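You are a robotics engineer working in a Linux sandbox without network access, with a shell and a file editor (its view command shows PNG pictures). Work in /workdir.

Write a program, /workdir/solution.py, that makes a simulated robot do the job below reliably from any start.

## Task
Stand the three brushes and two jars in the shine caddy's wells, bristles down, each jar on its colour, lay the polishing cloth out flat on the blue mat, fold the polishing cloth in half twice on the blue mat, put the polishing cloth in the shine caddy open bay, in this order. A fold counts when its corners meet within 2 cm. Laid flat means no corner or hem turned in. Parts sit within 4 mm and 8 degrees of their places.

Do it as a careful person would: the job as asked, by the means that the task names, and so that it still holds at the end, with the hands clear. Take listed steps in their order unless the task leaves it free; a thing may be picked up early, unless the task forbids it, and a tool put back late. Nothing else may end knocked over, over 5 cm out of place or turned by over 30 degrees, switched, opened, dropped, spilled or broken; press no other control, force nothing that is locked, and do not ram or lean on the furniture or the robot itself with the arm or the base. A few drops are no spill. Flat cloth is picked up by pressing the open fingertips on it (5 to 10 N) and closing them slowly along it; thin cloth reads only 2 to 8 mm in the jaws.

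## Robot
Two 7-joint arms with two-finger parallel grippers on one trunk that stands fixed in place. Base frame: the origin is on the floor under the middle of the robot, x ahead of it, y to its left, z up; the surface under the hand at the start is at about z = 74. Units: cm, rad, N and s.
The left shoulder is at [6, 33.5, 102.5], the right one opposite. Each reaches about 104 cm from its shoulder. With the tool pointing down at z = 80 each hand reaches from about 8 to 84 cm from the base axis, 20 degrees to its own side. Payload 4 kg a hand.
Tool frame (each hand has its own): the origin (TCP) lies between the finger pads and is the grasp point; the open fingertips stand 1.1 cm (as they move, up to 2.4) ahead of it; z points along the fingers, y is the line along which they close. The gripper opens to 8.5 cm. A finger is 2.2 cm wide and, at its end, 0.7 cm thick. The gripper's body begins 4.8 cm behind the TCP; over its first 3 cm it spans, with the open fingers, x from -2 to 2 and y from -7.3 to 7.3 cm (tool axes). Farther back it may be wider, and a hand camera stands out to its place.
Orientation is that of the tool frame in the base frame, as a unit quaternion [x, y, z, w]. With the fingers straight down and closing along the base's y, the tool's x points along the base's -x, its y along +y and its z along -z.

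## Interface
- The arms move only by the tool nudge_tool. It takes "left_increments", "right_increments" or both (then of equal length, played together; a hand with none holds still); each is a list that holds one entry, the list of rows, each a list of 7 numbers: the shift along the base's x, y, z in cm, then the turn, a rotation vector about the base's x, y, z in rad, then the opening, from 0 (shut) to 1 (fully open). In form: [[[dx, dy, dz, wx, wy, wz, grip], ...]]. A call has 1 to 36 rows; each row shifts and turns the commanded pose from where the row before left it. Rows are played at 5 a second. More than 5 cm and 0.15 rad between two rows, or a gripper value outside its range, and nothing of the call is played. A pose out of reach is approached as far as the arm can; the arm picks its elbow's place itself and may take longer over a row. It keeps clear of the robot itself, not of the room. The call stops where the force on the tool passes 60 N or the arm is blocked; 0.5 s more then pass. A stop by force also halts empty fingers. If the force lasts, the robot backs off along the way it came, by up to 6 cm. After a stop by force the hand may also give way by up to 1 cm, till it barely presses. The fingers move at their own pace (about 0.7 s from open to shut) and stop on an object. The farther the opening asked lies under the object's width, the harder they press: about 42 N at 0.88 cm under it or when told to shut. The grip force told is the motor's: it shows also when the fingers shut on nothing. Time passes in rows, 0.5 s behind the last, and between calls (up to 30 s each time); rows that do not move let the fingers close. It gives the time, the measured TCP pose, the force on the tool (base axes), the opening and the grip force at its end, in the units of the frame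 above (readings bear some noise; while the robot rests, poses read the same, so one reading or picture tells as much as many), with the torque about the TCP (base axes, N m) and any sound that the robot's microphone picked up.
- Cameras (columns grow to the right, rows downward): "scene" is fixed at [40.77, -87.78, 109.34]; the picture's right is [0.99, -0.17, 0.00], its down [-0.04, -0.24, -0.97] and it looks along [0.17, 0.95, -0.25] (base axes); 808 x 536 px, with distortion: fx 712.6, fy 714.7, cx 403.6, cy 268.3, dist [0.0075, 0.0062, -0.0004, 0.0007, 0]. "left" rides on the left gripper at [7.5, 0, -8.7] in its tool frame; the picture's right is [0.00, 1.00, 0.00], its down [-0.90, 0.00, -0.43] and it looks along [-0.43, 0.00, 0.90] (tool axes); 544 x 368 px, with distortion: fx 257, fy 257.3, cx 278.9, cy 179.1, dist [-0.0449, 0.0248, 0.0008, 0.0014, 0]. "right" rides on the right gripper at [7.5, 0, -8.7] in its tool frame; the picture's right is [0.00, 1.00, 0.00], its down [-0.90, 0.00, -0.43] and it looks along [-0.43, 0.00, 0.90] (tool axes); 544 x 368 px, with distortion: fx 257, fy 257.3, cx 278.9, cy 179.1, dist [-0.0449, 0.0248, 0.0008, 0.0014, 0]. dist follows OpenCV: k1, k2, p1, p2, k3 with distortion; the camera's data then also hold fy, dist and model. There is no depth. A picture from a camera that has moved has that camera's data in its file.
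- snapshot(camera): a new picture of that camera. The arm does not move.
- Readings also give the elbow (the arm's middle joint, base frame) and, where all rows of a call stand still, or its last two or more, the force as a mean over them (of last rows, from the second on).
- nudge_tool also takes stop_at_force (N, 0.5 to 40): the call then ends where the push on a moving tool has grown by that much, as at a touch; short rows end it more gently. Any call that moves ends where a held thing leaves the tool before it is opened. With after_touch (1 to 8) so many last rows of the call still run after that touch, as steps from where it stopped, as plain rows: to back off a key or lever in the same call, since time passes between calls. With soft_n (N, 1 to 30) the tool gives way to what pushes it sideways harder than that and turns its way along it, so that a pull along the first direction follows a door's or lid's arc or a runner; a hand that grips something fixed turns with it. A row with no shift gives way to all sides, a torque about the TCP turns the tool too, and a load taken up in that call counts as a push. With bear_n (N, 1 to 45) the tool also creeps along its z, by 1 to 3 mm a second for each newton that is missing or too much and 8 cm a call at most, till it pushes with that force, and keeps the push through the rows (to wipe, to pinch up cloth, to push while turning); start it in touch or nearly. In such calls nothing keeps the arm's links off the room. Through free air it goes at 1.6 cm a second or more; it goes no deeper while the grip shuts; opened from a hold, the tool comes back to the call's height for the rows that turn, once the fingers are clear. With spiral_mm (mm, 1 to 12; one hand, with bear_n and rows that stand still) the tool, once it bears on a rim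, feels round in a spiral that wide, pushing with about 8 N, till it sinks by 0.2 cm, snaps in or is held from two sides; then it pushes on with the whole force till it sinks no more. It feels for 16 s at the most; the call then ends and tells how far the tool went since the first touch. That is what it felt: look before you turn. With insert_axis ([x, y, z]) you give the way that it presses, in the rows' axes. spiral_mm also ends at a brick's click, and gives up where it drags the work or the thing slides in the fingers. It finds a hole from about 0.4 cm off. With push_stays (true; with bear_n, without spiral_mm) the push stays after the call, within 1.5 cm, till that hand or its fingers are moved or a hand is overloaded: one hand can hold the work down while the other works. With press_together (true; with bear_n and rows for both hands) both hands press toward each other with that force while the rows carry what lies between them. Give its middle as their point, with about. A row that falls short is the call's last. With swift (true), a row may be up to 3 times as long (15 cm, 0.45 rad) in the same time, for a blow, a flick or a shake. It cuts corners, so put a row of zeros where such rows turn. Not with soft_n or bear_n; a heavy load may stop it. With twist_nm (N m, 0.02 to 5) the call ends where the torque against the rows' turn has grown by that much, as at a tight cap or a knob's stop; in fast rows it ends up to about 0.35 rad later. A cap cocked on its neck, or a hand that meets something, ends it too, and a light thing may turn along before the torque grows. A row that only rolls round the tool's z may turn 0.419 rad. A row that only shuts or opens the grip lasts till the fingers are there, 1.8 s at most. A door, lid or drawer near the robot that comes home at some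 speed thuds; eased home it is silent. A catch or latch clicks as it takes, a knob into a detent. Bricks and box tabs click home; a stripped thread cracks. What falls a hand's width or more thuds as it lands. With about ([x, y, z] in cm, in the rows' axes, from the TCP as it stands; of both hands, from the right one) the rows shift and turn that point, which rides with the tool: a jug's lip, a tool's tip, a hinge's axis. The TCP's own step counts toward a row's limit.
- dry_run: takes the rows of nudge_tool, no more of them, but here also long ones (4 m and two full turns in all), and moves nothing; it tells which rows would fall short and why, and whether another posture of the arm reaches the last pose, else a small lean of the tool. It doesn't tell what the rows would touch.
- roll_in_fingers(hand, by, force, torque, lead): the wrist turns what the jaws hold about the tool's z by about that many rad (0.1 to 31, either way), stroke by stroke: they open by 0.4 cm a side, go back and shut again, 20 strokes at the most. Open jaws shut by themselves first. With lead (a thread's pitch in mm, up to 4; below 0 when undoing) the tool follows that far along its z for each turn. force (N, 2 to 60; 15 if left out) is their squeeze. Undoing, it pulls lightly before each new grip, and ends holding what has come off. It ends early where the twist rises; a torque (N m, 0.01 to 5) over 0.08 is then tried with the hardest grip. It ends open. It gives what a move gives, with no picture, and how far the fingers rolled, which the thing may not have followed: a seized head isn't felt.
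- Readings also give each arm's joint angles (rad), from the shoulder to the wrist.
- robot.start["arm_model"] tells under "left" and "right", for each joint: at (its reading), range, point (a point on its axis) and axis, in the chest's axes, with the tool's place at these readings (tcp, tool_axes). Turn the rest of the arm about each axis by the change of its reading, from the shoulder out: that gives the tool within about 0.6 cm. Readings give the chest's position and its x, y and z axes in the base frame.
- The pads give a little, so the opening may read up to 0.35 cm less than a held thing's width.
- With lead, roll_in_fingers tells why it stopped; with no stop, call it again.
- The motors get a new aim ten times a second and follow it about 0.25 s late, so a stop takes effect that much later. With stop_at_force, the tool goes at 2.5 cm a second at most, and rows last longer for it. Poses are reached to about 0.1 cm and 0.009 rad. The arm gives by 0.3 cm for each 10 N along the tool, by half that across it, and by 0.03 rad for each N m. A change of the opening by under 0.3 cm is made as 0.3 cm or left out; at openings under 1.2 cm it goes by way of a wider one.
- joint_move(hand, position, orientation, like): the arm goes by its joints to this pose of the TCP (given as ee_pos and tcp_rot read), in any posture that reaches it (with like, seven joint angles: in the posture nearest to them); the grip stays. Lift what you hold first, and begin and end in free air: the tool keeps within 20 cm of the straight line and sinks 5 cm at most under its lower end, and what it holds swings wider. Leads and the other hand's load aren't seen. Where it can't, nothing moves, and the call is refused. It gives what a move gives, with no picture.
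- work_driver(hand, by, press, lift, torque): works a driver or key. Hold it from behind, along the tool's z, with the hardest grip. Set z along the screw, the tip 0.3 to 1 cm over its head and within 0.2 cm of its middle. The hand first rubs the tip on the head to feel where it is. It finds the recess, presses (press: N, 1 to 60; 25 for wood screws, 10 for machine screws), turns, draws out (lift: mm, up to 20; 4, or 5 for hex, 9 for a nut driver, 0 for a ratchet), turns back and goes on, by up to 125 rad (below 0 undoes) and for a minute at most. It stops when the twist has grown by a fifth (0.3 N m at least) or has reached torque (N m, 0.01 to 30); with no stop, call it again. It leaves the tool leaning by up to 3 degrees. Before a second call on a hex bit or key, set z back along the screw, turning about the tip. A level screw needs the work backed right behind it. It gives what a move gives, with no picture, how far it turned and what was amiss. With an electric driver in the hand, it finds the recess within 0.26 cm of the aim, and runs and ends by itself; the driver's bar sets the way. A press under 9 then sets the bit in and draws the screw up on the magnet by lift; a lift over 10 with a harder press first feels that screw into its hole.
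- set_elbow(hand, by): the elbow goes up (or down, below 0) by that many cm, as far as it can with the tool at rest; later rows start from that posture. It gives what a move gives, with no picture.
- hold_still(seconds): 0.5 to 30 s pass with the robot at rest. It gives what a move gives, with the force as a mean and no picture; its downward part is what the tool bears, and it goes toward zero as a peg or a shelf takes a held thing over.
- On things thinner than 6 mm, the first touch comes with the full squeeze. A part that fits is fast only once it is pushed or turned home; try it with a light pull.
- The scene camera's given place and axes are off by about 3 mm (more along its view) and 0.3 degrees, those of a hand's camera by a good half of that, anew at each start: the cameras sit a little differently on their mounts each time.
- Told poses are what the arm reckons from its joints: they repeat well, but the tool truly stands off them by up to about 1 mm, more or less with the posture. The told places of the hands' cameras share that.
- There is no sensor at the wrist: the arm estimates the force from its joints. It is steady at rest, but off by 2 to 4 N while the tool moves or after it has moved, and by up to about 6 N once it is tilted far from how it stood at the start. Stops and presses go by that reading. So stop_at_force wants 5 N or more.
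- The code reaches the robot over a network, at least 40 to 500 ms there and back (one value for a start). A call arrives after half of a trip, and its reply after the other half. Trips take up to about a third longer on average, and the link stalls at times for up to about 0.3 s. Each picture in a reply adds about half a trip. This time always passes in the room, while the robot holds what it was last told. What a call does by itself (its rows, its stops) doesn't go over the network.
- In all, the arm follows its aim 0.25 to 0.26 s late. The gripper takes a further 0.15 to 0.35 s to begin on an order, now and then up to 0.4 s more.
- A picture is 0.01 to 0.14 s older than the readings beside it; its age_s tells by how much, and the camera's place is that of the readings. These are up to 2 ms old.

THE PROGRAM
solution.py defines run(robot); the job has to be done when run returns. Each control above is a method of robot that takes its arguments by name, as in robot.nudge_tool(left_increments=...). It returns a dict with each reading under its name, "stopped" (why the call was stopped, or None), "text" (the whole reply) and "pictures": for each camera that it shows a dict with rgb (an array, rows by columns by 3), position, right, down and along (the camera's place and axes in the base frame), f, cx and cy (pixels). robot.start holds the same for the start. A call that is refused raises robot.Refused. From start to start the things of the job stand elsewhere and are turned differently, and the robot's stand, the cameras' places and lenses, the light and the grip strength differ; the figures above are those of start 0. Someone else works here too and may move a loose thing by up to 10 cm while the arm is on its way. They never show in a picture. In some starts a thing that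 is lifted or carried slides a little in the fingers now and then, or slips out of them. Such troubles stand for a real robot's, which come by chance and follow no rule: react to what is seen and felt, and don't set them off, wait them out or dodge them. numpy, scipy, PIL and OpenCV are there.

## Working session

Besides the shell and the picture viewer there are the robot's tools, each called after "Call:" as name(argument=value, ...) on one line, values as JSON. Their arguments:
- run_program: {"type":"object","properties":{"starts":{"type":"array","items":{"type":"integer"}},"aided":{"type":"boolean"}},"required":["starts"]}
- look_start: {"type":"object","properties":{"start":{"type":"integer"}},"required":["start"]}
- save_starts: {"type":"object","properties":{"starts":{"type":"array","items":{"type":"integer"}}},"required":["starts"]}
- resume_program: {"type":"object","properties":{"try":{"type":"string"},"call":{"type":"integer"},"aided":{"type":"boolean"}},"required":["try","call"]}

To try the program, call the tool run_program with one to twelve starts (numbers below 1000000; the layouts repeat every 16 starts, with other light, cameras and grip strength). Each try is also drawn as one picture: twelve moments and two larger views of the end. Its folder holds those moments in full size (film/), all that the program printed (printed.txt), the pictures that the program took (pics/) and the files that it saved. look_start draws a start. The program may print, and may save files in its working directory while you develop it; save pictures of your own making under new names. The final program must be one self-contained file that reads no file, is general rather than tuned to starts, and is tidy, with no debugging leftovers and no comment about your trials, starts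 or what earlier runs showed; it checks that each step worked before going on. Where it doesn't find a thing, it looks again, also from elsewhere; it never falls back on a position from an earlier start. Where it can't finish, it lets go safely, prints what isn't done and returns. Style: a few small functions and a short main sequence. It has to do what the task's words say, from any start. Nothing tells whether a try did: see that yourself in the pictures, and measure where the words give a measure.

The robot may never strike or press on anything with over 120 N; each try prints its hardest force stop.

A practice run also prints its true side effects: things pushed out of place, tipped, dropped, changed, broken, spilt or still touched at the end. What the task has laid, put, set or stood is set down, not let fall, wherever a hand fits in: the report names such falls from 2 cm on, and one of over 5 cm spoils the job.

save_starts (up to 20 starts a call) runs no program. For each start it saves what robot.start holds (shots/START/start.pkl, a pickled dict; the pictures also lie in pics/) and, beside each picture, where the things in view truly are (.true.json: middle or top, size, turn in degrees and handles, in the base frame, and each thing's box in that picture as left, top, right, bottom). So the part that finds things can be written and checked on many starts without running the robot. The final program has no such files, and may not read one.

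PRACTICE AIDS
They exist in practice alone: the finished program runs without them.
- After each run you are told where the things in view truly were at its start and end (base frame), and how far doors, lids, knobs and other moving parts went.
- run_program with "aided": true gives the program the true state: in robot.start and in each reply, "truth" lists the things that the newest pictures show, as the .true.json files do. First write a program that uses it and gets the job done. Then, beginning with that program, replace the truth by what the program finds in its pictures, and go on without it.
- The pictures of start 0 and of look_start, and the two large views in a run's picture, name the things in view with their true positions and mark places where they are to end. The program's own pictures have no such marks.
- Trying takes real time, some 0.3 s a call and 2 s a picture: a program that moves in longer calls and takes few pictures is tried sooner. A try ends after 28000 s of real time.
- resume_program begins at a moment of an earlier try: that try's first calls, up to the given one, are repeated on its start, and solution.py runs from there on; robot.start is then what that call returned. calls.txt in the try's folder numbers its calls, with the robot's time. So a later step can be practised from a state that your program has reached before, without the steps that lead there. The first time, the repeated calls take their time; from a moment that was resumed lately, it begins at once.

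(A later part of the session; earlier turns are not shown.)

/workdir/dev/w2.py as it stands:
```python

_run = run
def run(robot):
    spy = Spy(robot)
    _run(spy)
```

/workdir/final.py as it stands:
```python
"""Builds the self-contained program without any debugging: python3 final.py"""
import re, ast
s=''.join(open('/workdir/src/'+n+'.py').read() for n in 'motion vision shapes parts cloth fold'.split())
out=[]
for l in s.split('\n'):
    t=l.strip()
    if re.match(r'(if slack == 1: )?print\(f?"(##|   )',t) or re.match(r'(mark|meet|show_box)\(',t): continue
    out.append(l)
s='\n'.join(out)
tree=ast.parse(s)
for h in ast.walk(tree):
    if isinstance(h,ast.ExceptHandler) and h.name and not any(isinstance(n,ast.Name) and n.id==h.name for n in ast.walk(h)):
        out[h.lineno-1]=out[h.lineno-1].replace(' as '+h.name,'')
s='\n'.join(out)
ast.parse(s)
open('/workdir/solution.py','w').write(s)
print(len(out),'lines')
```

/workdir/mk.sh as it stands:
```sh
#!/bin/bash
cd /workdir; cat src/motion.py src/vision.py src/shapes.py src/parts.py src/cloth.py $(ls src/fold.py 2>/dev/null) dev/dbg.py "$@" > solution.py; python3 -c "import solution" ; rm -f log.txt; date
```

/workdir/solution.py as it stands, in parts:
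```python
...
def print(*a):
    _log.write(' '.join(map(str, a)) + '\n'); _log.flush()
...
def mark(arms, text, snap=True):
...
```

```bash
cd /workdir && cat src/cloth.py
```

```text
# ---------------------------------------------------------------- seeing the cloth

CLOTH_LONG, CLOTH_SHORT = 33.0, 25.7
ROUNDS = 10
RING = np.array([heading(a) for a in range(0, 360, 4)])


class Mat:
    """The blue mat: the middle of its free part, the y of its left edge, and the x of its and the table's near edges."""

    def __init__(self, middle, left, near, edge):
        self.middle, self.left, self.near, self.edge = np.array(middle, float), left, near, edge

    def above(self, ahead, aside, height):
        return at(self.middle + [ahead, aside], MAT + height)


class Cloth:
    """The cloth as one picture from above shows it."""

    def __init__(self, picture, mat, z=MAT + 0.15):
        self.plan = Plan(picture, z, mat.middle - [29, 42], (mat.middle[0] + 26, mat.left + 2))
        self.mask = green(self.plan.rgb)
        found = self.plan.outlines(self.mask, 8)
        if not found:
            raise Failed("the cloth is not in sight")
        self.outline, self.rims = found[0], np.vstack(found)

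    def around(self, tips, radius):
        """Which points of a ring around each tip lie on the cloth."""
        return self.plan.lookup(self.mask, np.asarray(tips)[..., None, :] + radius * RING)

    def inward(self, tip):
        return unit(RING[self.around(tip, 3.0)].sum(0))

    def tip_along(self, way, near=None):
        """The farthest point along a direction, of the whole outline or of its part near a spot."""
        part = self.outline if near is None else self.rims[np.linalg.norm(self.rims - near, axis=1) < 4]
        if not len(part):
            raise Failed("the cloth's corner is not where it was")
        return part[np.argmax(part @ way)]

    def corner(self, ahead, aside):
        return self.tip_along(np.array([ahead, aside], float))

    def creases(self):
        """A map of how much the shading changes near each spot of the cloth."""
        shade = np.log(cv2.GaussianBlur(self.plan.rgb[..., 1].astype(np.float32) + 10, (0, 0), 1.5))
        inner = cv2.erode(self.mask.astype(np.uint8), disc(5)).astype(np.float32)
        change = np.hypot(*np.gradient(shade, self.plan.cell)) * inner
        return cv2.GaussianBlur(change, (0, 0), 12) / (cv2.GaussianBlur(inner, (0, 0), 12) + 1e-3)

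    def bluntness(self, tips):
        """How far the outline at each tip is from that of a square corner."""
        return sum(np.abs(self.around(tips, radius).mean(-1) - 0.26) for radius in (1.5, 3, 4.5))

    def distance(self, spots):
        return np.linalg.norm(np.asarray(spots)[:, None] - self.outline, axis=2).min(1)

    def across(self, ends):
        """The direction from the line between two tips into the cloth."""
        way = heading(bearing(ends["left"] - ends["right"]) + 90)
        return way * np.sign(way @ (self.outline.mean(0) - ends["left"]))

    def doubt(self, ends, length):
        """How unlike a bare hem of that length the outline between two tips is: a true one seldom scores over 3."""
        tips = np.array([ends["left"], ends["right"]])
        spots = np.linspace(*tips, 14)
        blunt = self.bluntness(tips).sum()
        creased = self.plan.lookup(self.creases(), spots[1:-1] + 1.5 * self.across(ends)).mean()
        return 0.5 * abs(np.linalg.norm(tips[0] - tips[1]) - length) + 0.5 * self.distance(spots).max() + 3 * blunt + 8 * creased

    def frame(self):
        """Where straight lines along the four sides meet: far left, near left, near right and far right."""
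        box = cv2.boxPoints(cv2.minAreaRect(self.outline.astype(np.float32)))
        box = sorted(box, key=lambda corner: bearing(corner - box.mean(0)) % 360)
        lines = []
        for start, end in zip(np.roll(box, 1, 0), box):
            along, aside = ((self.outline - (start + end) / 2) @ axes_of([0, 0, 0, bearing(end - start)]).T).T
            side = self.outline[(np.abs(along) < 0.38 * np.linalg.norm(end - start)) & (np.abs(aside) < 3.5)]
            dx, dy, x, y = cv2.fitLine((side if len(side) > 9 else np.array([start, end])).astype(np.float32), cv2.DIST_L1, 0, 0.01, 0.01)[:, 0]
            lines.append(np.cross([x, y, 1], [x + dx, y + dy, 1]))
        meetings = np.cross(lines, np.roll(lines, -1, 0))
        return meetings[:, :2] / meetings[:, 2:]


def park(hand, mat):
    """Beside the mat, looking across it."""
    return [50, mat.middle[1] + 30 * SIDE[hand], 102], aim(-30 * SIDE[hand], 30), OPEN


def survey(arms, hand, spot, height=36):
    """A picture from above the spot with the fingers out of the way."""
    yaw = np.clip(bearing(spot - shoulder(hand)[:2]), -20, 20)
    reach(arms, {hand: (at(spot - 0.36 * height * heading(yaw), MAT + height), aim(yaw, 30), OPEN)})
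    return arms.look(hand)


def table_edge(picture, near, y):
    """The x of the strongest step in colour in front of the mat."""
    plan = Plan(picture, TABLE, (near - 9, y - 15), (near - 1, y + 15))
    shade = np.log(cv2.GaussianBlur(plan.rgb, (0, 0), 1) + 10.0)
    return plan.xy[0, np.linalg.norm(np.median(shade[:, 4:] - shade[:, :-4], 0), axis=1).argmax() + 2, 0]


def find_mat(arms):
    for spot in ([70, 8], [66, 16], [66, -2]):
        picture = survey(arms, "left", np.array(spot, float))
        plan = Plan(picture, MAT, (42, -35), (100, 50), 0.2)
        for outline in plan.outlines(blue(plan.rgb), 300):
            size = np.ptp(outline, axis=0)
            print("mat", outline.min(0), outline.max(0))
            if 33 < size[0] < 41 and 26 < size[1] < 41:
                side = outline[np.abs(outline[:, 1] - outline[:, 1].max()) < 3]
                right = max(outline[np.abs(outline[:, 0] - x) < 1][:, 1].min() for x in side[:, 0].min() + np.array([3, 8]))
                near, (far, left) = side[:, 0].min(), side.max(0)
                return Mat([(near + far) / 2, (left + right) / 2], left, near, table_edge(picture, near, spot[1]))
    raise Failed("the blue mat was not found")


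def centre_cameras(arms, mat):
    """Corrects each hand camera's sideways place so that it sees the jaws on either side of the TCP."""
    reach(arms, {hand: (mat.above(-11, 9 * SIDE[hand], 14), aim(0, 25), 3) for hand in HANDS}, rest=1)
    across = np.arange(0.7, 2.3, 0.01)
    for hand in HANDS:
        picture, edges = arms.look(hand), []
        for side in (1, -1):
            grid = [[x, side * y, tip_ahead(3) - 0.1] for x in np.arange(-0.7, 0.8, 0.1) for y in across]
            shade = np.log(sample(picture, (arms.tcp(hand) + arms.turn[hand].apply(grid)).reshape(15, -1, 3)).max(2) + 12.0).mean(0)
            edges.append(side * across[5 + np.argmax(shade[:-10] - shade[10:])])
        print("## jaws", edges)
        arms.camera_shift[hand][0] -= np.mean(edges)


def feel_edge(arms, mat):
    """Touches the table's edge and corrects the left camera's place so that it sees the edge there."""
    spot = np.array([mat.edge - 2.6, mat.middle[1] + 8])
    reach(arms, {"left": (at(spot, MAT + 12), aim(), 0.1)}, {"left": (at(spot, TABLE + 1.2),)}, step=3)
    arms.move({"left": (arms.place["left"] + [3, 0, 0],)}, step=0.2, stop_at_force=5)
    print("## felt", arms.tcp("left")[0] + 1.1, "seen", mat.edge, arms.force("left"))
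    if arms.reading["stopped"]:
        error = mat.edge - arms.tcp("left")[0] - 1.1
        arms.camera_shift["left"][1] += error
        mat.edge, mat.middle[0] = mat.edge - error, mat.middle[0] - error
    reach(arms, {"left": (at(spot, TABLE + 1.2),)}, {"left": (at(spot, MAT + 14),)}, step=3)


def untwist_arms(arms, mat):
    if any(arms.twisted(hand) for hand in HANDS):
        arms.move({hand: (at(arms.place[hand][:2] + [0, 12 * SIDE[hand]], 102),) for hand in HANDS})
        for hand in filter(arms.twisted, HANDS):
            arms.untwist(hand, *park(hand, mat)[:2])


def park_arms(arms, mat):
    """Both hands beside the mat, with the arms in their usual posture."""
    untwist_arms(arms, mat)
    reach(arms, {hand: park(hand, mat) for hand in HANDS})
    for hand in HANDS:
        if arms.twisted(hand, 0.8):
            arms.untwist(hand, *park(hand, mat)[:2])


def look_at_cloth(arms, mat, spot=None):
    """The cloth as seen from above a spot, or else from above the middle of the mat."""
    untwist_arms(arms, mat)
    reach(arms, {"right": park("right", mat)})
    return Cloth(survey(arms, "left", mat.middle if spot is None else spot), mat)


# ---------------------------------------------------------------- handling the cloth

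def reach(arms, *legs, **options):
    """A move that is finished with raised elbows if the arms fall short, and that must not lose the cloth."""
    if not arms.move(*legs, **options) and arms.fell_short():
        arms.raise_elbows()
        if not arms.move(legs[-1], **options) and arms.fell_short():
            raise Failed("the hands cannot get there")
    if any(arms.gap[hand] == 0 and not holds_cloth(arms, hand) for hand in HANDS):
        raise Failed("the cloth slipped out of the fingers")


def holds_cloth(arms, hand, least=0.05):
    return arms.gap[hand] == 0 and arms.width(hand) > least


def fingertips(arms, hand):
    return arms.tcp(hand) + tip_ahead(0) * arms.turn[hand].apply(UP)


def tcp_over(spot, turn, gap):
    """TCP at which the lowest part of the fingertips meets the mat at the spot."""
    across, along = turn.apply([1, 0, 0]), turn.apply(UP)
    place = at(spot, MAT) - tip_ahead(gap) * along + 1.1 * np.clip(across[2] / 0.4, -1, 1) * across
    place[2] = MAT - tip_ahead(gap) * along[2] + 1.1 * abs(across[2])
    return place


def touch(arms, hand, spot, turn, gap, height=1.2):
    """Lowers the open fingertips on to the spot from this height."""
    place = tcp_over(spot, turn, gap)
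    reach(arms, {hand: (place + height * UP, turn, gap)})
    reach(arms, {hand: (place - 0.8 * UP,)}, step=0.3, stop_at_force=5)
    print("   touch", round(arms.tcp(hand)[2] - place[2], 2))


def pinch(arms, hand, spot, turn, gap=3.2, press=0.2, height=1.2, least=0.05):
    """Presses the open fingertips on the cloth and closes them along it; True if they hold enough of it."""
    touch(arms, hand, spot, turn, gap, height)
    arms.move({hand: (arms.place[hand] - press * UP,)}, {hand: (None, None, 0)}, rest=1)
    arms.move({hand: (arms.place[hand] + (0.5 + press) * UP,)})
    print("## w", hand[0], arms.width(hand))
    if not holds_cloth(arms, hand, least):
        arms.move({hand: (None, None, gap)}, {hand: (arms.place[hand] + 2 * UP,)})
    return holds_cloth(arms, hand)


def let_go(arms, hands, gap=4.5):
    """Opens the fingers and draws them back, up and outwards."""
    arms.move({hand: (None, None, gap) for hand in hands}, rest=1)
    back = {hand: arms.place[hand] - 4 * arms.turn[hand].apply(UP) + UP for hand in hands}
    reach(arms, {hand: (back[hand],) for hand in hands}, {hand: (back[hand] + [-3, 5 * SIDE[hand], 10],) for hand in hands})


def pinch_turn(hand, spot, inward):
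    """A turn of the tool that reaches the spot and closes about across the inward direction."""
    options = []
    for yaw in SIDE[hand] * np.arange(-95, 60, 5):
        lean = least_lean(hand, [at(spot + 4 * unit(spot - shoulder(hand)[:2]), MAT + 8)], yaw, 18)
        if lean < MOST_LEAN:
            options.append((lean + 0.7 * abs(wrap(yaw - bearing(inward), 180)) + 0.1 * abs(yaw + 20 * SIDE[hand]), yaw, lean))
    if not options:
        raise Failed("the cloth lies out of reach")
    return aim(*min(options)[1:])


def take(arms, hand, mat, tip, inward, turn, grips):
    """Looks at a tip of the cloth from close by and tries the grips, each an offset from it and an opening."""
    for least, (offset, gap) in zip((0.145, 0.145, 0.05), grips):
        reach(arms, {hand: (tcp_over(tip + offset, turn, gap) + 3 * UP - 7 * turn.apply(UP), turn, gap)})
        tip = Cloth(arms.look(hand), mat).tip_along(-inward, tip)
        print("   tip", tip.round(1), inward.round(2), angles(turn).round())
        if pinch(arms, hand, tip + offset, turn, gap, 0.15, 3.5, least):
            return
    raise Failed("the cloth could not be pinched")


def take_tip(arms, hand, mat, cloth, tip):
    """Pinches a tip of the cloth from its two sides."""
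    inward = cloth.inward(tip)
    arms.raise_elbows([hand])
    take(arms, hand, mat, tip, inward, pinch_turn(hand, tip, inward), [(1.3 * inward, 3.2), (1.7 * inward, 3.6), (2.2 * inward, 4.2)])


def take_hem_end(arms, hand, mat, cloth, ends):
    """Pinches across a hem at one of its ends, so that the cloth leaves the fingers flat."""
    along, across = unit(ends[OTHER[hand]] - ends[hand]), cloth.across(ends)
    turn, inset = (aim(bearing(along), 25), 0.9) if along[0] > -0.7 else (aim(bearing(-along), 40), 2.0)
    grips = [(inset * along + 0.3 * across, 3.0), ((inset + 0.3) * along + 0.9 * across, 3.4), ((inset + 0.7) * along + 2 * across, 4.0)]
    take(arms, hand, mat, ends[hand], unit(along + across), turn, grips)


def pair(centre, span, left, right, line=90):
    """Both hands with the given turns, their fingertips this far apart along a line through the centre."""
    half = at(span / 2 * heading(line), 0)
    return {"left": tips_at(centre + half, left), "right": tips_at(centre - half, right)}


def abreast(centre, span, lean, toe_in=25):
    """The hands side by side, leaning away from the robot."""
    return pair(centre, span, aim(-toe_in, lean), aim(toe_in, lean))


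def facing(centre, span, tilt, lean=25, line=90):
    """The hands side by side with their pads in one plane, which is tilted away from the robot."""
    return pair(centre, span, aim(line - 180, lean, tilt), aim(line, lean, -tilt), line)


def in_line(centre, span, tilt):
    """The left hand beyond the right one, which is tilted to the left to make room for it."""
    return pair(centre, span, aim(0, 42), aim(0, 25, tilt), 0)


def held_span(arms):
    return np.linalg.norm(fingertips(arms, "left") - fingertips(arms, "right"))


def stretch(arms, pose, full, slack=33):
    """Lifts the cloth to a pose, given as a function of the span, and draws it out; the span that is just slack."""
    span = np.clip(held_span(arms), 12, min(full, slack))
    reach(arms, {hand: (arms.place[hand] + 6 * UP,) for hand in HANDS}, pose(span), step=3)
    if span < full - 0.3:
        reach(arms, pose(full), step=0.4, stop_at_force=5)
    return held_span(arms) - (1.0 if arms.reading["stopped"] else 0)


def set_down(arms, mat):
    """Lays whatever the hands still hold on the mat and opens them."""
    holders = [hand for hand in HANDS if holds_cloth(arms, hand)][:1]
    others = [hand for hand in HANDS if hand not in holders]
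    arms.move({hand: (None, None, 4.5) for hand in others}, rest=1)
    arms.move({hand: (at(arms.place[hand][:2] + [-3, 6 * SIDE[hand]], max(arms.place[hand][2], MAT + 20)),) for hand in others})
    for hand in holders:
        if arms.place[hand][2] > MAT + 9:
            arms.move({hand: (mat.above(-19, 0, 36), aim(-30 * SIDE[hand], 35))}, {hand: (mat.above(4, 0, 12),)}, {hand: (mat.above(4, 0, 4),)}, step=2)
        arms.move({hand: (None, None, 4.5)}, rest=1)
        arms.move({hand: (at(arms.place[hand], MAT + 20),)})


# ---------------------------------------------------------------- laying the cloth out

def lay_sideways(arms, mat, span):
    """Lets the cloth hang from the long edge held and draws it over the mat from left to right."""
    ahead, left = span / 2 - 14.5, mat.left - mat.middle[1]
    reach(arms, in_line(mat.above(ahead, left - 3, 29), span, 40), step=3)
    reach(arms, in_line(mat.above(ahead, left, 27), span, 40), ease=True, rest=3)
    mark(arms, f"hanging {span:.1f}")
    reach(arms, in_line(mat.above(ahead, left, 23.5), span, 40), in_line(mat.above(ahead, left - 4, 22), span, 35),
          in_line(mat.above(ahead, -7.5, 3.5), span, 25), in_line(mat.above(ahead, -10.5, 1.2), span, 20), step=1.5)
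    let_go(arms, HANDS, 2.6)


def lay_towards(arms, mat, span):
    """Lets the cloth hang from the short edge held and draws it over the mat, towards the robot."""
    reach(arms, facing(mat.above(18.5, 0, 35), span, 52), ease=True, rest=3, step=3)
    mark(arms, f"hanging {span:.1f}")
    reach(arms, facing(mat.above(18.5, 0, 31), span, 51), facing(mat.above(14.5, 0, 29.5), span, 46),
          facing(mat.above(0, 0, 15.5), span, 28), facing(mat.above(-12, 0, 3.5), span, 10),
          facing(mat.above(-15.6, 0, 1.0), span, 10), step=1.5)
    let_go(arms, HANDS, 3)


def take_neatest_corner(arms, mat, cloth, tried):
    """Pinches the tip that looks most like a lone corner and has not been tried; the hand that holds it."""
    tips = cloth.outline[::3]
    flaws = (cloth.bluntness(tips) + cloth.plan.lookup(cloth.creases(), tips)
             + 0.1 * (tips[:, 0] - mat.middle[0] - 14).clip(0) + 9 * (tips[:, 0] < mat.edge + 1))
    tip = next((tip for tip in tips[np.argsort(flaws)] if apart(tip, tried, 4)), tips[0])
    tried.append(tip)
    hand = "left" if tip[1] > mat.middle[1] - 4 else "right"
    reach(arms, {OTHER[hand]: park(OTHER[hand], mat)})
    take_tip(arms, hand, mat, cloth, tip)
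    return hand


def trail(arms, hand, mat):
    """Lets the cloth hang from one hand and draws it over the mat, so that its lowest corner trails; the way drawn."""
    side = SIDE[hand]
    reach(arms, {hand: (at(arms.place[hand], max(arms.place[hand][2], MAT + 17)),), OTHER[hand]: park(OTHER[hand], mat)})
    reach(arms, {hand: (mat.above(-13, -8 * side, 45), aim(-45 * side, 45))}, ease=True, rest=4)
    reach(arms, {hand: (mat.above(-8, -5 * side, 38),)}, {hand: (mat.above(16, 9 * side, 16), aim(-40 * side, 42))}, step=2)
    return unit([29, 17 * side])


def take_diagonal(arms, mat, holder):
    """From one tip in a hand to two opposite corners, one in each hand; the span between them."""
    for _ in range(4):
        way, taker = trail(arms, holder, mat), OTHER[holder]
        yaw = -45 * SIDE[taker]
        reach(arms, {taker: (mat.above(-7, 0, 24) - at(8 * heading(yaw), 0), aim(yaw, 28), OPEN)})
        cloth = Cloth(arms.look(taker), mat)
        tip = cloth.tip_along(-way)
        length = np.linalg.norm(fingertips(arms, holder) - at(tip, MAT))
        mark(arms, f"trailed {length:.1f}")
        take_tip(arms, taker, mat, cloth, tip)
        span = stretch(arms, lambda span: abreast(mat.above(2, 0, 25), span, 40), 43)
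        mark(arms, f"diagonal {span:.1f}")
        if span > 34.8:
            break
        arms.move({holder: (None, None, 4.0)}, rest=1)
        holder = taker
    else:
        raise Failed("the cloth does not open")
    return span


def take_short_edge(arms, mat, span):
    """Lays the cloth down from its diagonal and moves one hand to the corner that is nearer to the other hand."""
    reach(arms, abreast(mat.above(15, 0, 22), span - 1, 42), ease=True, rest=2)
    reach(arms, abreast(mat.above(11, 0, 17), span - 1, 42), abreast(mat.above(-3, 0, 7), span - 2, 42),
          abreast(mat.above(-13, 0, 3), min(span - 2, 2 * (mat.left - mat.middle[1]) - 3), 45), step=2)
    mark(arms, "laid diagonal")
    tip = max((Cloth(arms.look(hand), mat).corner(1, 0) for hand in HANDS), key=lambda tip: tip[0])
    free = "right" if tip[1] > mat.middle[1] else "left"
    let_go(arms, [free])
    cloth = Cloth(survey(arms, free, mat.middle + [0, 3 * SIDE[free]], 26), mat)
    take_tip(arms, free, mat, cloth, cloth.tip_along(heading(0), tip))
    mark(arms, "took corner")


def open_up(arms, mat, cloth, tried):
    """Works the hands to the ends of a short edge and draws the cloth over the mat, away from the robot."""
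    take_short_edge(arms, mat, take_diagonal(arms, mat, take_neatest_corner(arms, mat, cloth, tried)))
    span = stretch(arms, lambda span: abreast(mat.above(-6, 0, 36), span, 40), 33, 18)
    mark(arms, f"edge {span:.1f}")
    reach(arms, abreast(mat.above(-19, 0, 35), span, 20), ease=True, rest=4)
    reach(arms, abreast(mat.above(-19, 0, 31.5), span, 20), abreast(mat.above(-15, 0, 30), span, 20),
          abreast(mat.above(-2, 0, 18), span, 35, 15), abreast(mat.above(11, 0, 5.5), span, 35, 0),
          abreast(mat.above(14.5, 0, 1.8), span, 38, 0), step=1.5)
    let_go(arms, HANDS)


def lay_by_near_hem(arms, mat, cloth, ends):
    for hand in HANDS:
        take_hem_end(arms, hand, mat, cloth, ends)
    mark(arms, f"took near {held_span(arms):.1f}")
    lay_towards(arms, mat, stretch(arms, lambda span: facing(mat.above(-5, 0, 36), span, 20), CLOTH_SHORT - 4.7))


def lay_by_side_hem(arms, mat, cloth, ends):
    reach(arms, {"left": park("left", mat)})
    take_hem_end(arms, "right", mat, cloth, ends)
    reach(arms, {"right": tips_at(fingertips(arms, "right") + [0, 0, 3.5], aim(0, 25, 40))})
    take_hem_end(arms, "left", mat, cloth, ends)
    mark(arms, f"took side {held_span(arms):.1f}")
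    lay_sideways(arms, mat, stretch(arms, lambda span: in_line(mat.above(0, 6, 28), span, 40), CLOTH_LONG - 4.2))


def sides_of(frame):
    return np.linalg.norm(frame - np.roll(frame, -1, 0), axis=1)


def lies_flat(cloth, mat, slack=1.0):
    """Whether the outline is that of the whole cloth, with straight sides and all corners, lengthwise on the mat."""
    frame = cloth.frame()
    sides = sides_of(frame)
    dents = cloth.distance(np.vstack(np.linspace(frame, np.roll(frame, -1, 0), 12)[2:-2]))
    beyond = np.abs(frame - mat.middle) - [18.5, mat.left - mat.middle[1]]
    if slack == 1: print("## flat?", frame.mean(0).round(1), sides.round(1), cloth.distance(frame).round(1), dents.max().round(1), beyond.max().round(1), round(area(cloth.outline)))
    return (np.all(sides > np.array([CLOTH_LONG, CLOTH_SHORT] * 2) - slack * np.array([1.4, 0.9] * 2)) and beyond.max() < 1.0
            and cloth.distance(frame).max() < 1.2 * slack and dents.max() < 0.8 * slack
            and open_share(cloth) > 1 - 0.06 * slack)


def stroke(hand, spot, way):
    """The legs of a stroke in which the shut fingertips skim the cloth and press on the spot, and the leg that lifts them."""
    turn = aim(0, least_lean(hand, [at(spot + [3, 0], MAT + 8)], 0, 5))
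    return [{hand: (tcp_over(spot - back * way, turn, 0) + height * UP, turn, 0.1)}
            for back, height in ((2.8, 2.2), (2.6, 0.5), (0.2, 0.5), (0, -0.1), (0, 2.2))]


def smooth_hems(arms, cloth):
    """Strokes outwards across the hems all round the cloth, each hand in turn, while the other one pins it."""
    frame = cloth.frame()
    far, near = frame[[0, 3]].mean(0), frame[1:3].mean(0)
    runs = {"left": [(far, frame[0], 3, -90), (frame[0], frame[1], 7, -90), (near, frame[1], 3, 90)],
            "right": [(frame[3], far, 3, -90), (frame[3], frame[2], 7, 90), (frame[2], near, 3, 90)]}
    strokes = [[stroke(hand, spot, heading(bearing(end - start) + outward)) for start, end, count, outward in runs[hand]
                for spot in np.linspace(start + unit(end - start), end - unit(end - start), count)] for hand in HANDS]
    turns = [legs for both in zip(*strokes) for legs in both]
    reach(arms, {hand: (place + 6 * UP, turn, gap) for legs in turns[:2] for hand, (place, turn, gap) in legs[0].items()})
    reach(arms, *[leg for legs, before in zip(turns, [[{}], *turns]) for leg in legs[:-1] + before[-1:]], step=1.5)
    reach(arms, {hand: (arms.place[hand] + 7 * UP,) for hand in HANDS})


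def best_hem(cloth, mat, stale):
    """The name and the ends of the barest hem within reach, leaving out the stale ones."""
    ends = {"near": {"left": cloth.corner(-1, 1), "right": cloth.corner(-1, -1)},
            "left": {"left": cloth.corner(1, 1), "right": cloth.corner(-1, 1)},
            "right": {"left": cloth.corner(1, -1), "right": cloth.corner(-1, -1)}}
    doubts = {name: cloth.doubt(tips, CLOTH_SHORT - 0.4 if name == "near" else CLOTH_LONG - 0.5) for name, tips in ends.items()}
    print("## doubts", *np.round(list(doubts.values()), 1), stale)
    bare = [name for name, tips in ends.items() if name not in stale and doubts[name] < 4.2
            and mat.edge + 1 < min(tips["left"][0], tips["right"][0]) and tips["right"][0] < mat.middle[0] - 5
            and abs(wrap(bearing(tips["left"] - tips["right"]) - 90 * (name == "near"))) < 35]
    name = min(bare, key=doubts.get, default=None)
    return name, ends.get(name)


def open_share(cloth):
    return area(cloth.outline) / (CLOTH_LONG * CLOTH_SHORT)


def smooth(arms, mat, cloth):
    """Smooths a cloth that is nearly flat, for as long as that helps; the cloth as it then lies."""
    before = 0
    while lies_flat(cloth, mat, 2.2) and open_share(cloth) > before + 0.008:
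        print("## STEP pat"); lies_flat(cloth, mat)
        before = open_share(cloth)
        smooth_hems(arms, cloth)
        cloth = look_at_cloth(arms, mat)
        mark(arms, "look")
        if lies_flat(cloth, mat):
            break
    return cloth


def spread(arms, mat):
    """Lifts and lays out the cloth until it lies flat with its long sides pointing away from the robot."""
    tried, stale, hem, before = [], [], None, 0
    for _ in range(ROUNDS):
        try:
            cloth = look_at_cloth(arms, mat)
            mark(arms, "look")
            cloth = smooth(arms, mat, cloth)
            if lies_flat(cloth, mat):
                print("## STEP flat")
                return cloth
            share = open_share(cloth)
            stale = [] if not hem or share > before + 0.05 else [hem] + stale * (share < 0.88)
            (hem, ends), before = best_hem(cloth, mat, stale), share
            print(f"## STEP {hem}")
            arms.raise_elbows()
            if hem:
                (lay_by_near_hem if hem == "near" else lay_by_side_hem)(arms, mat, cloth, ends)
            else:
                open_up(arms, mat, cloth, tried)
        except Failed as trouble:
            print("## trouble", trouble)
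            set_down(arms, mat)
    raise Failed("the cloth could not be laid flat")
```

```bash
cd /workdir && cat src/fold.py
```

```text
# ---------------------------------------------------------------- folding the cloth and putting it away

OVERHANG, FAR_OVERHANG = 1.95, 1.8
DROOP_RADIUS = 2.3
GRIP_TILT = 76
LAID_LENGTH = CLOTH_LONG - 0.5


class End:
    """An end of the cloth that is taken by its faces: at both corners, or by the right hand alone at the left one."""

    def __init__(self, width, hands):
        self.width, self.hands = width, hands
        self.aside = {"left": width / 2 - 2.4, "right": (1.6 - width / 2) * (1 if hands == HANDS else -1)}
        self.lean = {"left": 48, "right": np.clip(40 - 1.4 * width, 5, 18) if hands == HANDS else 20}

    def pose(self, middle, height, tilt, yaw=0, gap=None, apart=0):
        """The hands with their pads in a plane tilted away from the robot; the middle may differ between the hands."""
        along, poses = at(np.sin(np.radians(tilt)) * heading(yaw), -np.cos(np.radians(tilt))), {}
        for hand, spot in zip(HANDS, np.broadcast_to(middle, (2, 2))):
            tips = at(spot + (self.aside[hand] + SIDE[hand] * apart) * heading(yaw + 90), MAT + height)
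            turn = aim(yaw - 90 * SIDE[hand], self.lean[hand], tilt * SIDE[hand])
            poses[hand] = (*tips_at(tips - 1.1 * np.sin(np.radians(self.lean[hand])) * along, turn), gap)
        return {hand: poses[hand] for hand in self.hands}

    def reachable(self, middle, height, tilt, yaw=0):
        """The same, tilted farther if the arms need it."""
        poses = [self.pose(middle, height, tilt + more, yaw) for more in range(40)]
        return next((pose for pose in poses if all(reaches(hand, *pose[hand][:2]) for hand in pose)), poses[-1])

    def is_held(self, arms, layers):
        return all(holds_cloth(arms, hand, 0.05 + 0.055 * layers) for hand in self.hands)

    def leave(self, arms, middle, height, tilt, yaw=0):
        """Opens the fingers a little and draws them back off the cloth."""
        arms.move({hand: (None, None, 1.5) for hand in self.hands}, rest=1)
        back = middle - 3.5 * np.sin(np.radians(tilt + 10)) * heading(yaw)
        reach(arms, self.pose(back, height + 3 * np.cos(np.radians(tilt)), tilt, yaw), step=1)
        reach(arms, self.pose(back + 3 * heading(yaw), 18, 15, yaw, apart=4))


def beyond_edge(mat, ahead, y):
    """The spots of the left and the right hand at this or these distances beyond the table's edge."""
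    return np.column_stack([mat.edge + np.broadcast_to(ahead, 2), [y, y]])


def jutting(picture, mat, y):
    """How much cloth juts over the table's edge around this y, measured along its droop."""
    bends = np.arange(0, 5, 0.05) / DROOP_RADIUS
    curve = [mat.edge, y, MAT - DROOP_RADIUS] + DROOP_RADIUS * np.column_stack([-np.sin(bends), 0 * bends, np.cos(bends)])
    return 0.05 * np.median(green(sample(picture, [curve + [0, aside, 0] for aside in np.arange(-0.8, 0.9, 0.1)])).sum(1))


def slide(arms, spot, shift, by=0):
    """Presses the left hand's open fingertips on the flat cloth and takes it along by a shift and a turn."""
    lean = least_lean("left", [at(spot, MAT + 8), at(spot + shift, MAT + 8)], 0, 5)
    reach(arms, {"left": (tcp_over(spot, aim(-by / 2, lean), 8) + 5 * UP, aim(-by / 2, lean), 8)})
    touch(arms, "left", spot, aim(-by / 2, lean), 8, 2.5)
    start = arms.place["left"] - 0.25 * UP
    reach(arms, {"left": (start,)}, {"left": (start + at(shift, -0.05), aim(by / 2, lean))}, step=0.6, rest=1)
    reach(arms, {"left": (arms.place["left"] + 6 * UP,)})


def look_from_edge(arms, mat, y):
    """The cloth as seen from straight above the table's edge."""
    return look_at_cloth(arms, mat, np.array([mat.edge + 10, y]))


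def sides_at_edge(cloth, mat):
    """The y of the cloth's left and right side where it crosses the table's edge."""
    sides = cloth.outline[cloth.outline[:, 0] < max(mat.edge + 1, cloth.outline[:, 0].min() + 3), 1]
    return np.array([sides.max(), sides.min()])


def overhangs(cloth, mat, length=0):
    """How far the cloth's near end juts over the table's edge on the left and the right; its length tells of a droop."""
    rim, frame = cloth.outline, cloth.frame()
    seen = [rim[np.abs(rim[:, 1] - y) < 0.5, 0].min(initial=frame[0, 0]) for y in frame[1:3, 1] + [-2, 2]]
    return mat.edge - np.minimum(seen, frame[[0, 3], 0] - length)


def slide_to_edge(arms, mat, cloth):
    """Slides the flat cloth till its near hem juts evenly over the table's edge; the cloth as it then lies."""
    for _ in range(5):
        frame, juts = cloth.frame(), overhangs(cloth, mat, LAID_LENGTH)
        near, far = frame[1:3].mean(0), frame[[0, 3]].mean(0)
        shift, askew = juts.mean() - OVERHANG + 0.2, bearing([22, juts[0] - juts[1]])
        print("## overhang", juts, (mat.edge - frame[1:3, 0]).round(2))
        if juts.min() > 1.45 and juts.max() < 2.4:
            return cloth
        if shift < -0.1:
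            slide(arms, near + 4.5 * unit(far - near), np.array([shift - 0.3, 24 * np.radians(askew)]), -askew)
        else:
            slide(arms, far + 3.8 * unit(near - far), np.array([shift + 0.2 if abs(askew) < 2 else 4, 0]))
        cloth = look_from_edge(arms, mat, near[1])
    raise Failed("the cloth could not be slid to the table's edge")


def scoop(arms, mat, end, y, layers):
    """Lifts the end that juts over the table's edge with the lower fingers and shuts the upper ones on it."""
    wide, push = 4.4 + 0.6 * layers, 0.2 * layers

    def pose(ahead, lower, gap, tilt=GRIP_TILT):
        """The lower fingertips this far beyond the table's edge and this high above it."""
        lead = 2.4 - tip_ahead(gap) + gap / 2 * np.cos(np.radians(GRIP_TILT))
        return end.pose(beyond_edge(mat, ahead + lead, y), lower + 0.47 * gap, tilt, 0, gap)

    park_arms(arms, mat)
    reach(arms, pose(7, 13, wide, 40), pose(4, 5, wide), pose(-3.6, 1, wide, 80), step=3)
    reach(arms, pose(-3.7, -3, wide), pose(-0.3, -3, wide), rest=1, step=1.2)
    reach(arms, *[pose(*stop) for stop in np.linspace((-0.3, -3, wide), (-0.5, 0.9, 2.6), 8)], pose(push - 0.5, 0.9, 2.6), rest=1, step=0.5)
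    arms.move({hand: (arms.place[hand] - 0.3 * UP, None, 0) for hand in end.hands}, rest=2)


def take_end(arms, mat, cloth, layers, hands=HANDS):
    """Grips all layers of the end that juts over the table's edge; that end and the y of its middle."""
    for _ in range(3):
        sides = sides_at_edge(cloth, mat)
        end, y = End(sides[0] - sides[1], hands), sides.mean()
        scoop(arms, mat, end, y, layers)
        print("## w", arms.width("left"), arms.width("right"), "juts", overhangs(cloth, mat), "sides", sides)
        meet(arms, "gripped")
        if end.is_held(arms, layers):
            return end, y
        end.leave(arms, beyond_edge(mat, 0.2 * layers, y), 2.2, GRIP_TILT)
        cloth = look_from_edge(arms, mat, y)
    raise Failed("the fingers did not get all layers")


def fold_across(arms, mat, cloth):
    """Draws the cloth up over the table's edge till only its far hem juts out, and lays the near hem back on that."""
    end, depths = take_end(arms, mat, cloth, 1)[0], overhangs(cloth, mat, LAID_LENGTH) - 0.2
    y, far = np.clip(9, mat.middle[1] - 2, mat.left - 13.5), CLOTH_LONG - depths - 3.9

    def follow(*stops, **options):
        reach(arms, *[end.reachable(beyond_edge(mat, ahead, y), height, tilt) for ahead, height, tilt in stops], **options)

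    for _ in range(5):
        follow((2.5, 7, 60), (4, 20, 30), (-2.7, 34, 10), step=2, rest=3)
        follow((-2.7, 26, 10), (5, 23, 5), (12, 19, 5), (20, 11, 5), step=1.5)
        follow((far, 7, 5), step=0.8, rest=1)
        follow((21, 12, 8), (13.6, 12.9, 8), (7.7, 9.6, 25), step=1.5, rest=1)
        sides = sides_at_edge(Cloth(arms.look("left"), mat), mat)
        follow((3.5, 5.5, 50), (1.5, 4, 70), step=1.2, rest=1)
        juts = np.array([jutting(arms.look(hand), mat, y + SIDE[hand] * (end.width / 2 - 4)) for hand in HANDS])
        print("## juts", juts, "sides", sides)
        meet(arms, "half")
        if np.abs(juts - FAR_OVERHANG).max() < 0.55 and abs(np.ptp(sides) - end.width) < 2:
            goal = beyond_edge(mat, depths - juts - 0.2, sides.mean())
            reach(arms, end.pose(goal, 1.8, 70), step=0.8, rest=1)
            meet(arms, "down")
            end.leave(arms, goal, 1.8, 70)
            return look_from_edge(arms, mat, y)
        far += np.clip(0.35 * (juts + juts.mean()) - 0.7 * FAR_OVERHANG, -1.5, 1.5)
    raise Failed("the cloth's far hem did not come to lie at the table's edge")


def pinch_rim(arms, grips, inward, gap, slope=0):
    """Each hand sets its open fingertips across the cloth's rim, pins it with the inner one and draws the outer one up."""
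    reach(arms, {hand: (tcp_over(spot, turn, gap) + 7 * UP, turn, gap) for hand, (spot, turn) in grips.items()})
    for hand, (spot, turn) in grips.items():
        touch(arms, hand, spot, turn, gap, 3.5)
    arms.move(*[{hand: (arms.place[hand] + (gap - left) / 2 * at(inward, -slope) - 0.15 * UP, None, left) for hand in grips}
                for left in [*np.linspace(gap, 1.2, 5), 0]], rest=1)
    print("## w", [arms.width(hand) for hand in grips])
    reach(arms, {hand: (arms.place[hand] + 1.5 * UP,) for hand in grips})


def fold_sideways(arms, mat, cloth):
    """Takes the doubled cloth by the ends of its left side and lays that on the right side."""
    frame = cloth.frame()
    take_end(arms, mat, cloth, 2, ("right",))
    pinch_rim(arms, {"left": (frame[0] - [1.7, 0.9], aim(0, 25))}, heading(-90), 3.2)
    meet(arms, "pinched")
    starts = np.array([fingertips(arms, hand)[:2] for hand in HANDS])
    goals = starts + [frame[3, 0] - frame[0, 0] - 0.8, 4 - CLOTH_SHORT]

    def pose(share, height, roll):
        turns = (aim(0, 25, np.clip(roll - 90, 0, 20)),
                 Rotation.from_euler("xyz", [roll, 14, 20 - 35 * share], degrees=True) * aim(90, 0, -90))
        return {hand: tips_at(at(spot, MAT + height), turn) for hand, spot, turn in zip(HANDS, starts + share * (goals - starts), turns)}

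    reach(arms, pose(0.13, 5, 45), pose(0.5, 8.5, 90), step=1.2, rest=1)
    meet(arms, "top")
    rim = Cloth(arms.look("left"), mat).outline
    far, near = (rim[np.abs(rim[:, 0] - x) < 1, 1].min(initial=y + 2) for x, y in zip((starts[0, 0] - 2, mat.near + 1.5), frame[[3, 2], 1]))
    print("## lower", near, far)
    goals[:, 1] = far + 1.4, near + 1.6
    reach(arms, pose(0.82, 6, 130), pose(1, 2.2, 160), step=1.2, rest=1)
    meet(arms, "down2")
    arms.move({"left": (None, None, 2.6), "right": (None, None, 1.5)}, rest=1)
    reach(arms, {hand: (arms.place[hand] - 3.5 * arms.turn[hand].apply(UP),) for hand in HANDS}, step=1)
    reach(arms, {"left": (arms.place["left"] + [0, 14, 14], aim(0, 20)), "right": (at([mat.edge, near - 6], MAT + 16), aim(0, 50))})
    return look_from_edge(arms, mat, near + 6)


def lay_packet(arms, end, spot, floor, yaw, height):
    """Lowers the hanging folded cloth and draws it towards the robot till the end held is over the spot."""
    stops = (13, 20, 15), (13, 14, 15), (10.8, 12, 20), (4.5, 5.8, 26), (0, height, 28)
    poses = [end.reachable(spot + ahead * heading(yaw), floor - MAT + height, tilt, yaw) for ahead, height, tilt in stops]
    reach(arms, poses[0], ease=True, step=3, rest=3)
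    meet(arms, "hang")
    reach(arms, *poses[1:], step=1.2, rest=1)
    meet(arms, "laid")


def rest_on_mat(arms, mat, cloth):
    """Moves the folded cloth from the table's edge wholly on to the mat, lets it rest there and takes it up again."""
    end, y = take_end(arms, mat, cloth, 4)
    reach(arms, *[end.pose(beyond_edge(mat, ahead, y), height, tilt) for ahead, height, tilt in ((3.5, 5.5, 70), (9, 12, 42), (13, 21, 15))], step=2)
    spot = np.array([mat.near + 4.3, mat.middle[1] + 2])
    lay_packet(arms, end, spot, MAT, 0, 1.4)
    arms.move({hand: (None, None, 1.6) for hand in HANDS}, rest=12)
    meet(arms, "rest")
    arms.move({hand: (None, None, 0) for hand in HANDS}, rest=2)
    print("## w", arms.width("left"), arms.width("right"))
    if not end.is_held(arms, 4):
        end.leave(arms, spot, 1.4, 28)
        raise Failed("the fingers did not get all layers")
    reach(arms, end.pose(spot + [4, 0], 9, 24), end.pose(spot + [10, 0], 22, 15), step=2)
    return end


def lay_in_bay(arms, end, caddy):
    """Carries the hanging folded cloth over the caddy and lays it in the open bay."""
    reach(arms, end.reachable(spot_on(caddy, BAY_MIDDLE + 8, 0), 25, 15, caddy[3]), ease=True, step=3, rest=1)
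    picture = arms.look("right")
    fits = [CADDY.fit([picture], caddy, 0.6), *CADDY.find([picture], [TABLE], caddy, half=(30, 30))]
    print("## caddy again", [(pose - caddy, agreement) for pose, agreement in fits])
    caddy = max([(caddy, 0.25), *fits], key=lambda fit: fit[1])[0]
    spot, floor = spot_on(caddy, BAY_MIDDLE - 4.8, 0), caddy[2] + CADDY_FLOOR
    lay_packet(arms, end, spot, floor, caddy[3], 2.2)
    end.leave(arms, spot, floor - MAT + 2.2, 28, caddy[3])


def has_size(cloth, long, short):
    """Whether the outline is a clean oblong of about this size, as it is where the folded layers cover each other."""
    frame = cloth.frame()
    excess = sides_of(frame) - [long, short, long, short]
    return -1.8 < excess.min() and excess.max() < 1.35 and cloth.distance(frame).max() < 1.8


def lies_in_bay(arms, mat, caddy):
    reach(arms, {"left": park("left", mat)})
    caddy, picture = view_caddy(arms, caddy)
    cloth = Cloth(picture, mat, caddy[2] + CADDY_FLOOR + 0.6)
    inside = (cloth.outline - spot_on(caddy, BAY_MIDDLE, 0)) @ axes_of(caddy).T
    print("## in bay", inside.min(0), inside.max(0))
    meet(arms, "bay")
    show_box(cloth, "bay")
    return np.all(np.abs(inside) < [BAY_LONG / 2 + 0.5, BAY_WIDE / 2 + 0.5]) and has_size(cloth, CLOTH_LONG / 2, CLOTH_SHORT / 2)


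def fetch_from_bay(arms, mat, caddy):
    """Brings a cloth that has come undone in the bay back to the mat."""
    if pinch(arms, "right", spot_on(caddy, BAY_MIDDLE, 0), aim(caddy[3], 10), 5, height=5):
        reach(arms, {"right": (at(arms.place["right"], MAT + 34), aim(0, 35))})
    set_down(arms, mat)


def fold_twice(arms, mat, cloth):
    """Folds the flat cloth in half and in half again; the cloth as it then lies."""
    cloth = slide_to_edge(arms, mat, cloth)
    for fold, width in ((fold_across, CLOTH_SHORT), (fold_sideways, CLOTH_SHORT / 2)):
        cloth = fold(arms, mat, cloth)
        print("## STEP", fold.__name__)
        meet(arms, "folded")
        show_box(cloth, "folded")
        if not has_size(cloth, CLOTH_LONG / 2, width):
            raise Failed("the cloth's corners do not meet")
    return cloth


def stow_cloth(arms, mat, caddy):
    """Lays the cloth flat, folds it and puts it in the bay; begins again with the laying where a step goes wrong."""
    for _ in range(3):
        cloth = spread(arms, mat)
        try:
            cloth = fold_twice(arms, mat, cloth)
            caddy = view_caddy(arms, caddy)[0]
            lay_in_bay(arms, rest_on_mat(arms, mat, cloth), caddy)
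            if lies_in_bay(arms, mat, caddy):
                return
            fetch_from_bay(arms, mat, caddy)
        except Failed as trouble:
            print("## trouble", trouble)
            set_down(arms, mat)
    raise Failed("the cloth could not be folded and put in the bay")


# ---------------------------------------------------------------- the job

def get_ready(arms):
    """Finds the mat and checks the hand cameras against the jaws and the table's edge; the mat."""
    arms.turn_cameras_up()
    arms.move({"right": ([50, -38, 102], aim(30, 30))})
    mat = find_mat(arms)
    centre_cameras(arms, mat)
    feel_edge(arms, mat)
    print("## mat", mat.middle, mat.left, mat.near, mat.edge, arms.camera_shift)
    reach(arms, {"left": park("left", mat)})
    return mat


def run(robot):
    arms, mat = Arms(robot), None
    left_to_do = ["stand the brushes and jars in their wells", "lay the cloth flat, fold it twice and put it in the bay"]
    try:
        mat = get_ready(arms)
        caddy = stand_parts(arms)
        print("## STEP parts done")
        left_to_do.pop(0)
        reach(arms, {"right": park("right", mat)})
        mat.middle[1] = find_mat(arms).middle[1]
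        stow_cloth(arms, mat, caddy)
        print("## STEP done")
    except (Failed, robot.Refused) as trouble:
        print(f"Stopped: {trouble}. Not done: {'; '.join(left_to_do)}.")
        if mat:
            set_down(arms, mat)
```

```bash
cd /workdir && sed -i 's/print("## trouble", trouble)/print(f"Trying again: {trouble}.")/' src/*.py && sed -i 's/print("mat", outline/print("## blue", outline/' src/cloth.py && python3 final.py && python3 - <<'E'
import ast,re
s=open('/workdir/solution.py').read()
t=ast.parse(s)
# unused top-level names and locals
names=[n.id for n in ast.walk(t) if isinstance(n,ast.Name) and isinstance(n.ctx,ast.Load)]+[n.attr for n in ast.walk(t) if isinstance(n,ast.Attribute)]
for n in ast.walk(t):
    if isinstance(n,(ast.FunctionDef,ast.ClassDef)) and n.name not in names and not n.name.startswith('__'): print('unused def',n.name)
for f in ast.walk(t):
    if isinstance(f,(ast.FunctionDef,ast.Module)):
        st={n.id for n in ast.walk(f) if isinstance(n,ast.Name) and isinstance(n.ctx,ast.Store)}
        ld={n.id for n in ast.walk(f) if isinstance(n,ast.Name) and isinstance(n.ctx,ast.Load)}
        if isinstance(f,ast.FunctionDef): st|={a.arg for a in f.args.args}
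        u=st-ld-{'_','self'}
        if u: print(getattr(f,'name','module'),u)
print([l for l in s.split('\n') if 'print' in l or 'mark(' in l])
E
cp solution.py dev/final_v1.py; ./mk.sh dev/w2.py
```

```text
1440 lines
unused def rays
unused def run
unused def force
module {'part_seen'}
sight_well {'part_seen'}
take_diagonal {'length'}
['def footprints(others):', '        return min([8] + [np.linalg.norm(own - other) for own in footprints([(part, [*spot, 0, caddy[3]])]) for other in footprints(others)])', '    return [pose for pose, agreement in found if agreement > 0.25 and apart(pose, footprints(others), 2.6)][:5]', '        fits = sorted((fit for fit in fits if fit[0] > fit[-1].sure_tipped and apart(fit[1], footprints(others), 2.6)), key=lambda fit: -fit[0])', '            print(f"Trying again: {trouble}.")', '            print(f"Trying again: {trouble}.")', '            print(f"Trying again: {trouble}.")', '        print(f"Stopped: {trouble}. Not done: {\'; \'.join(left_to_do)}.")']
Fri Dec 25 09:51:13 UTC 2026
```

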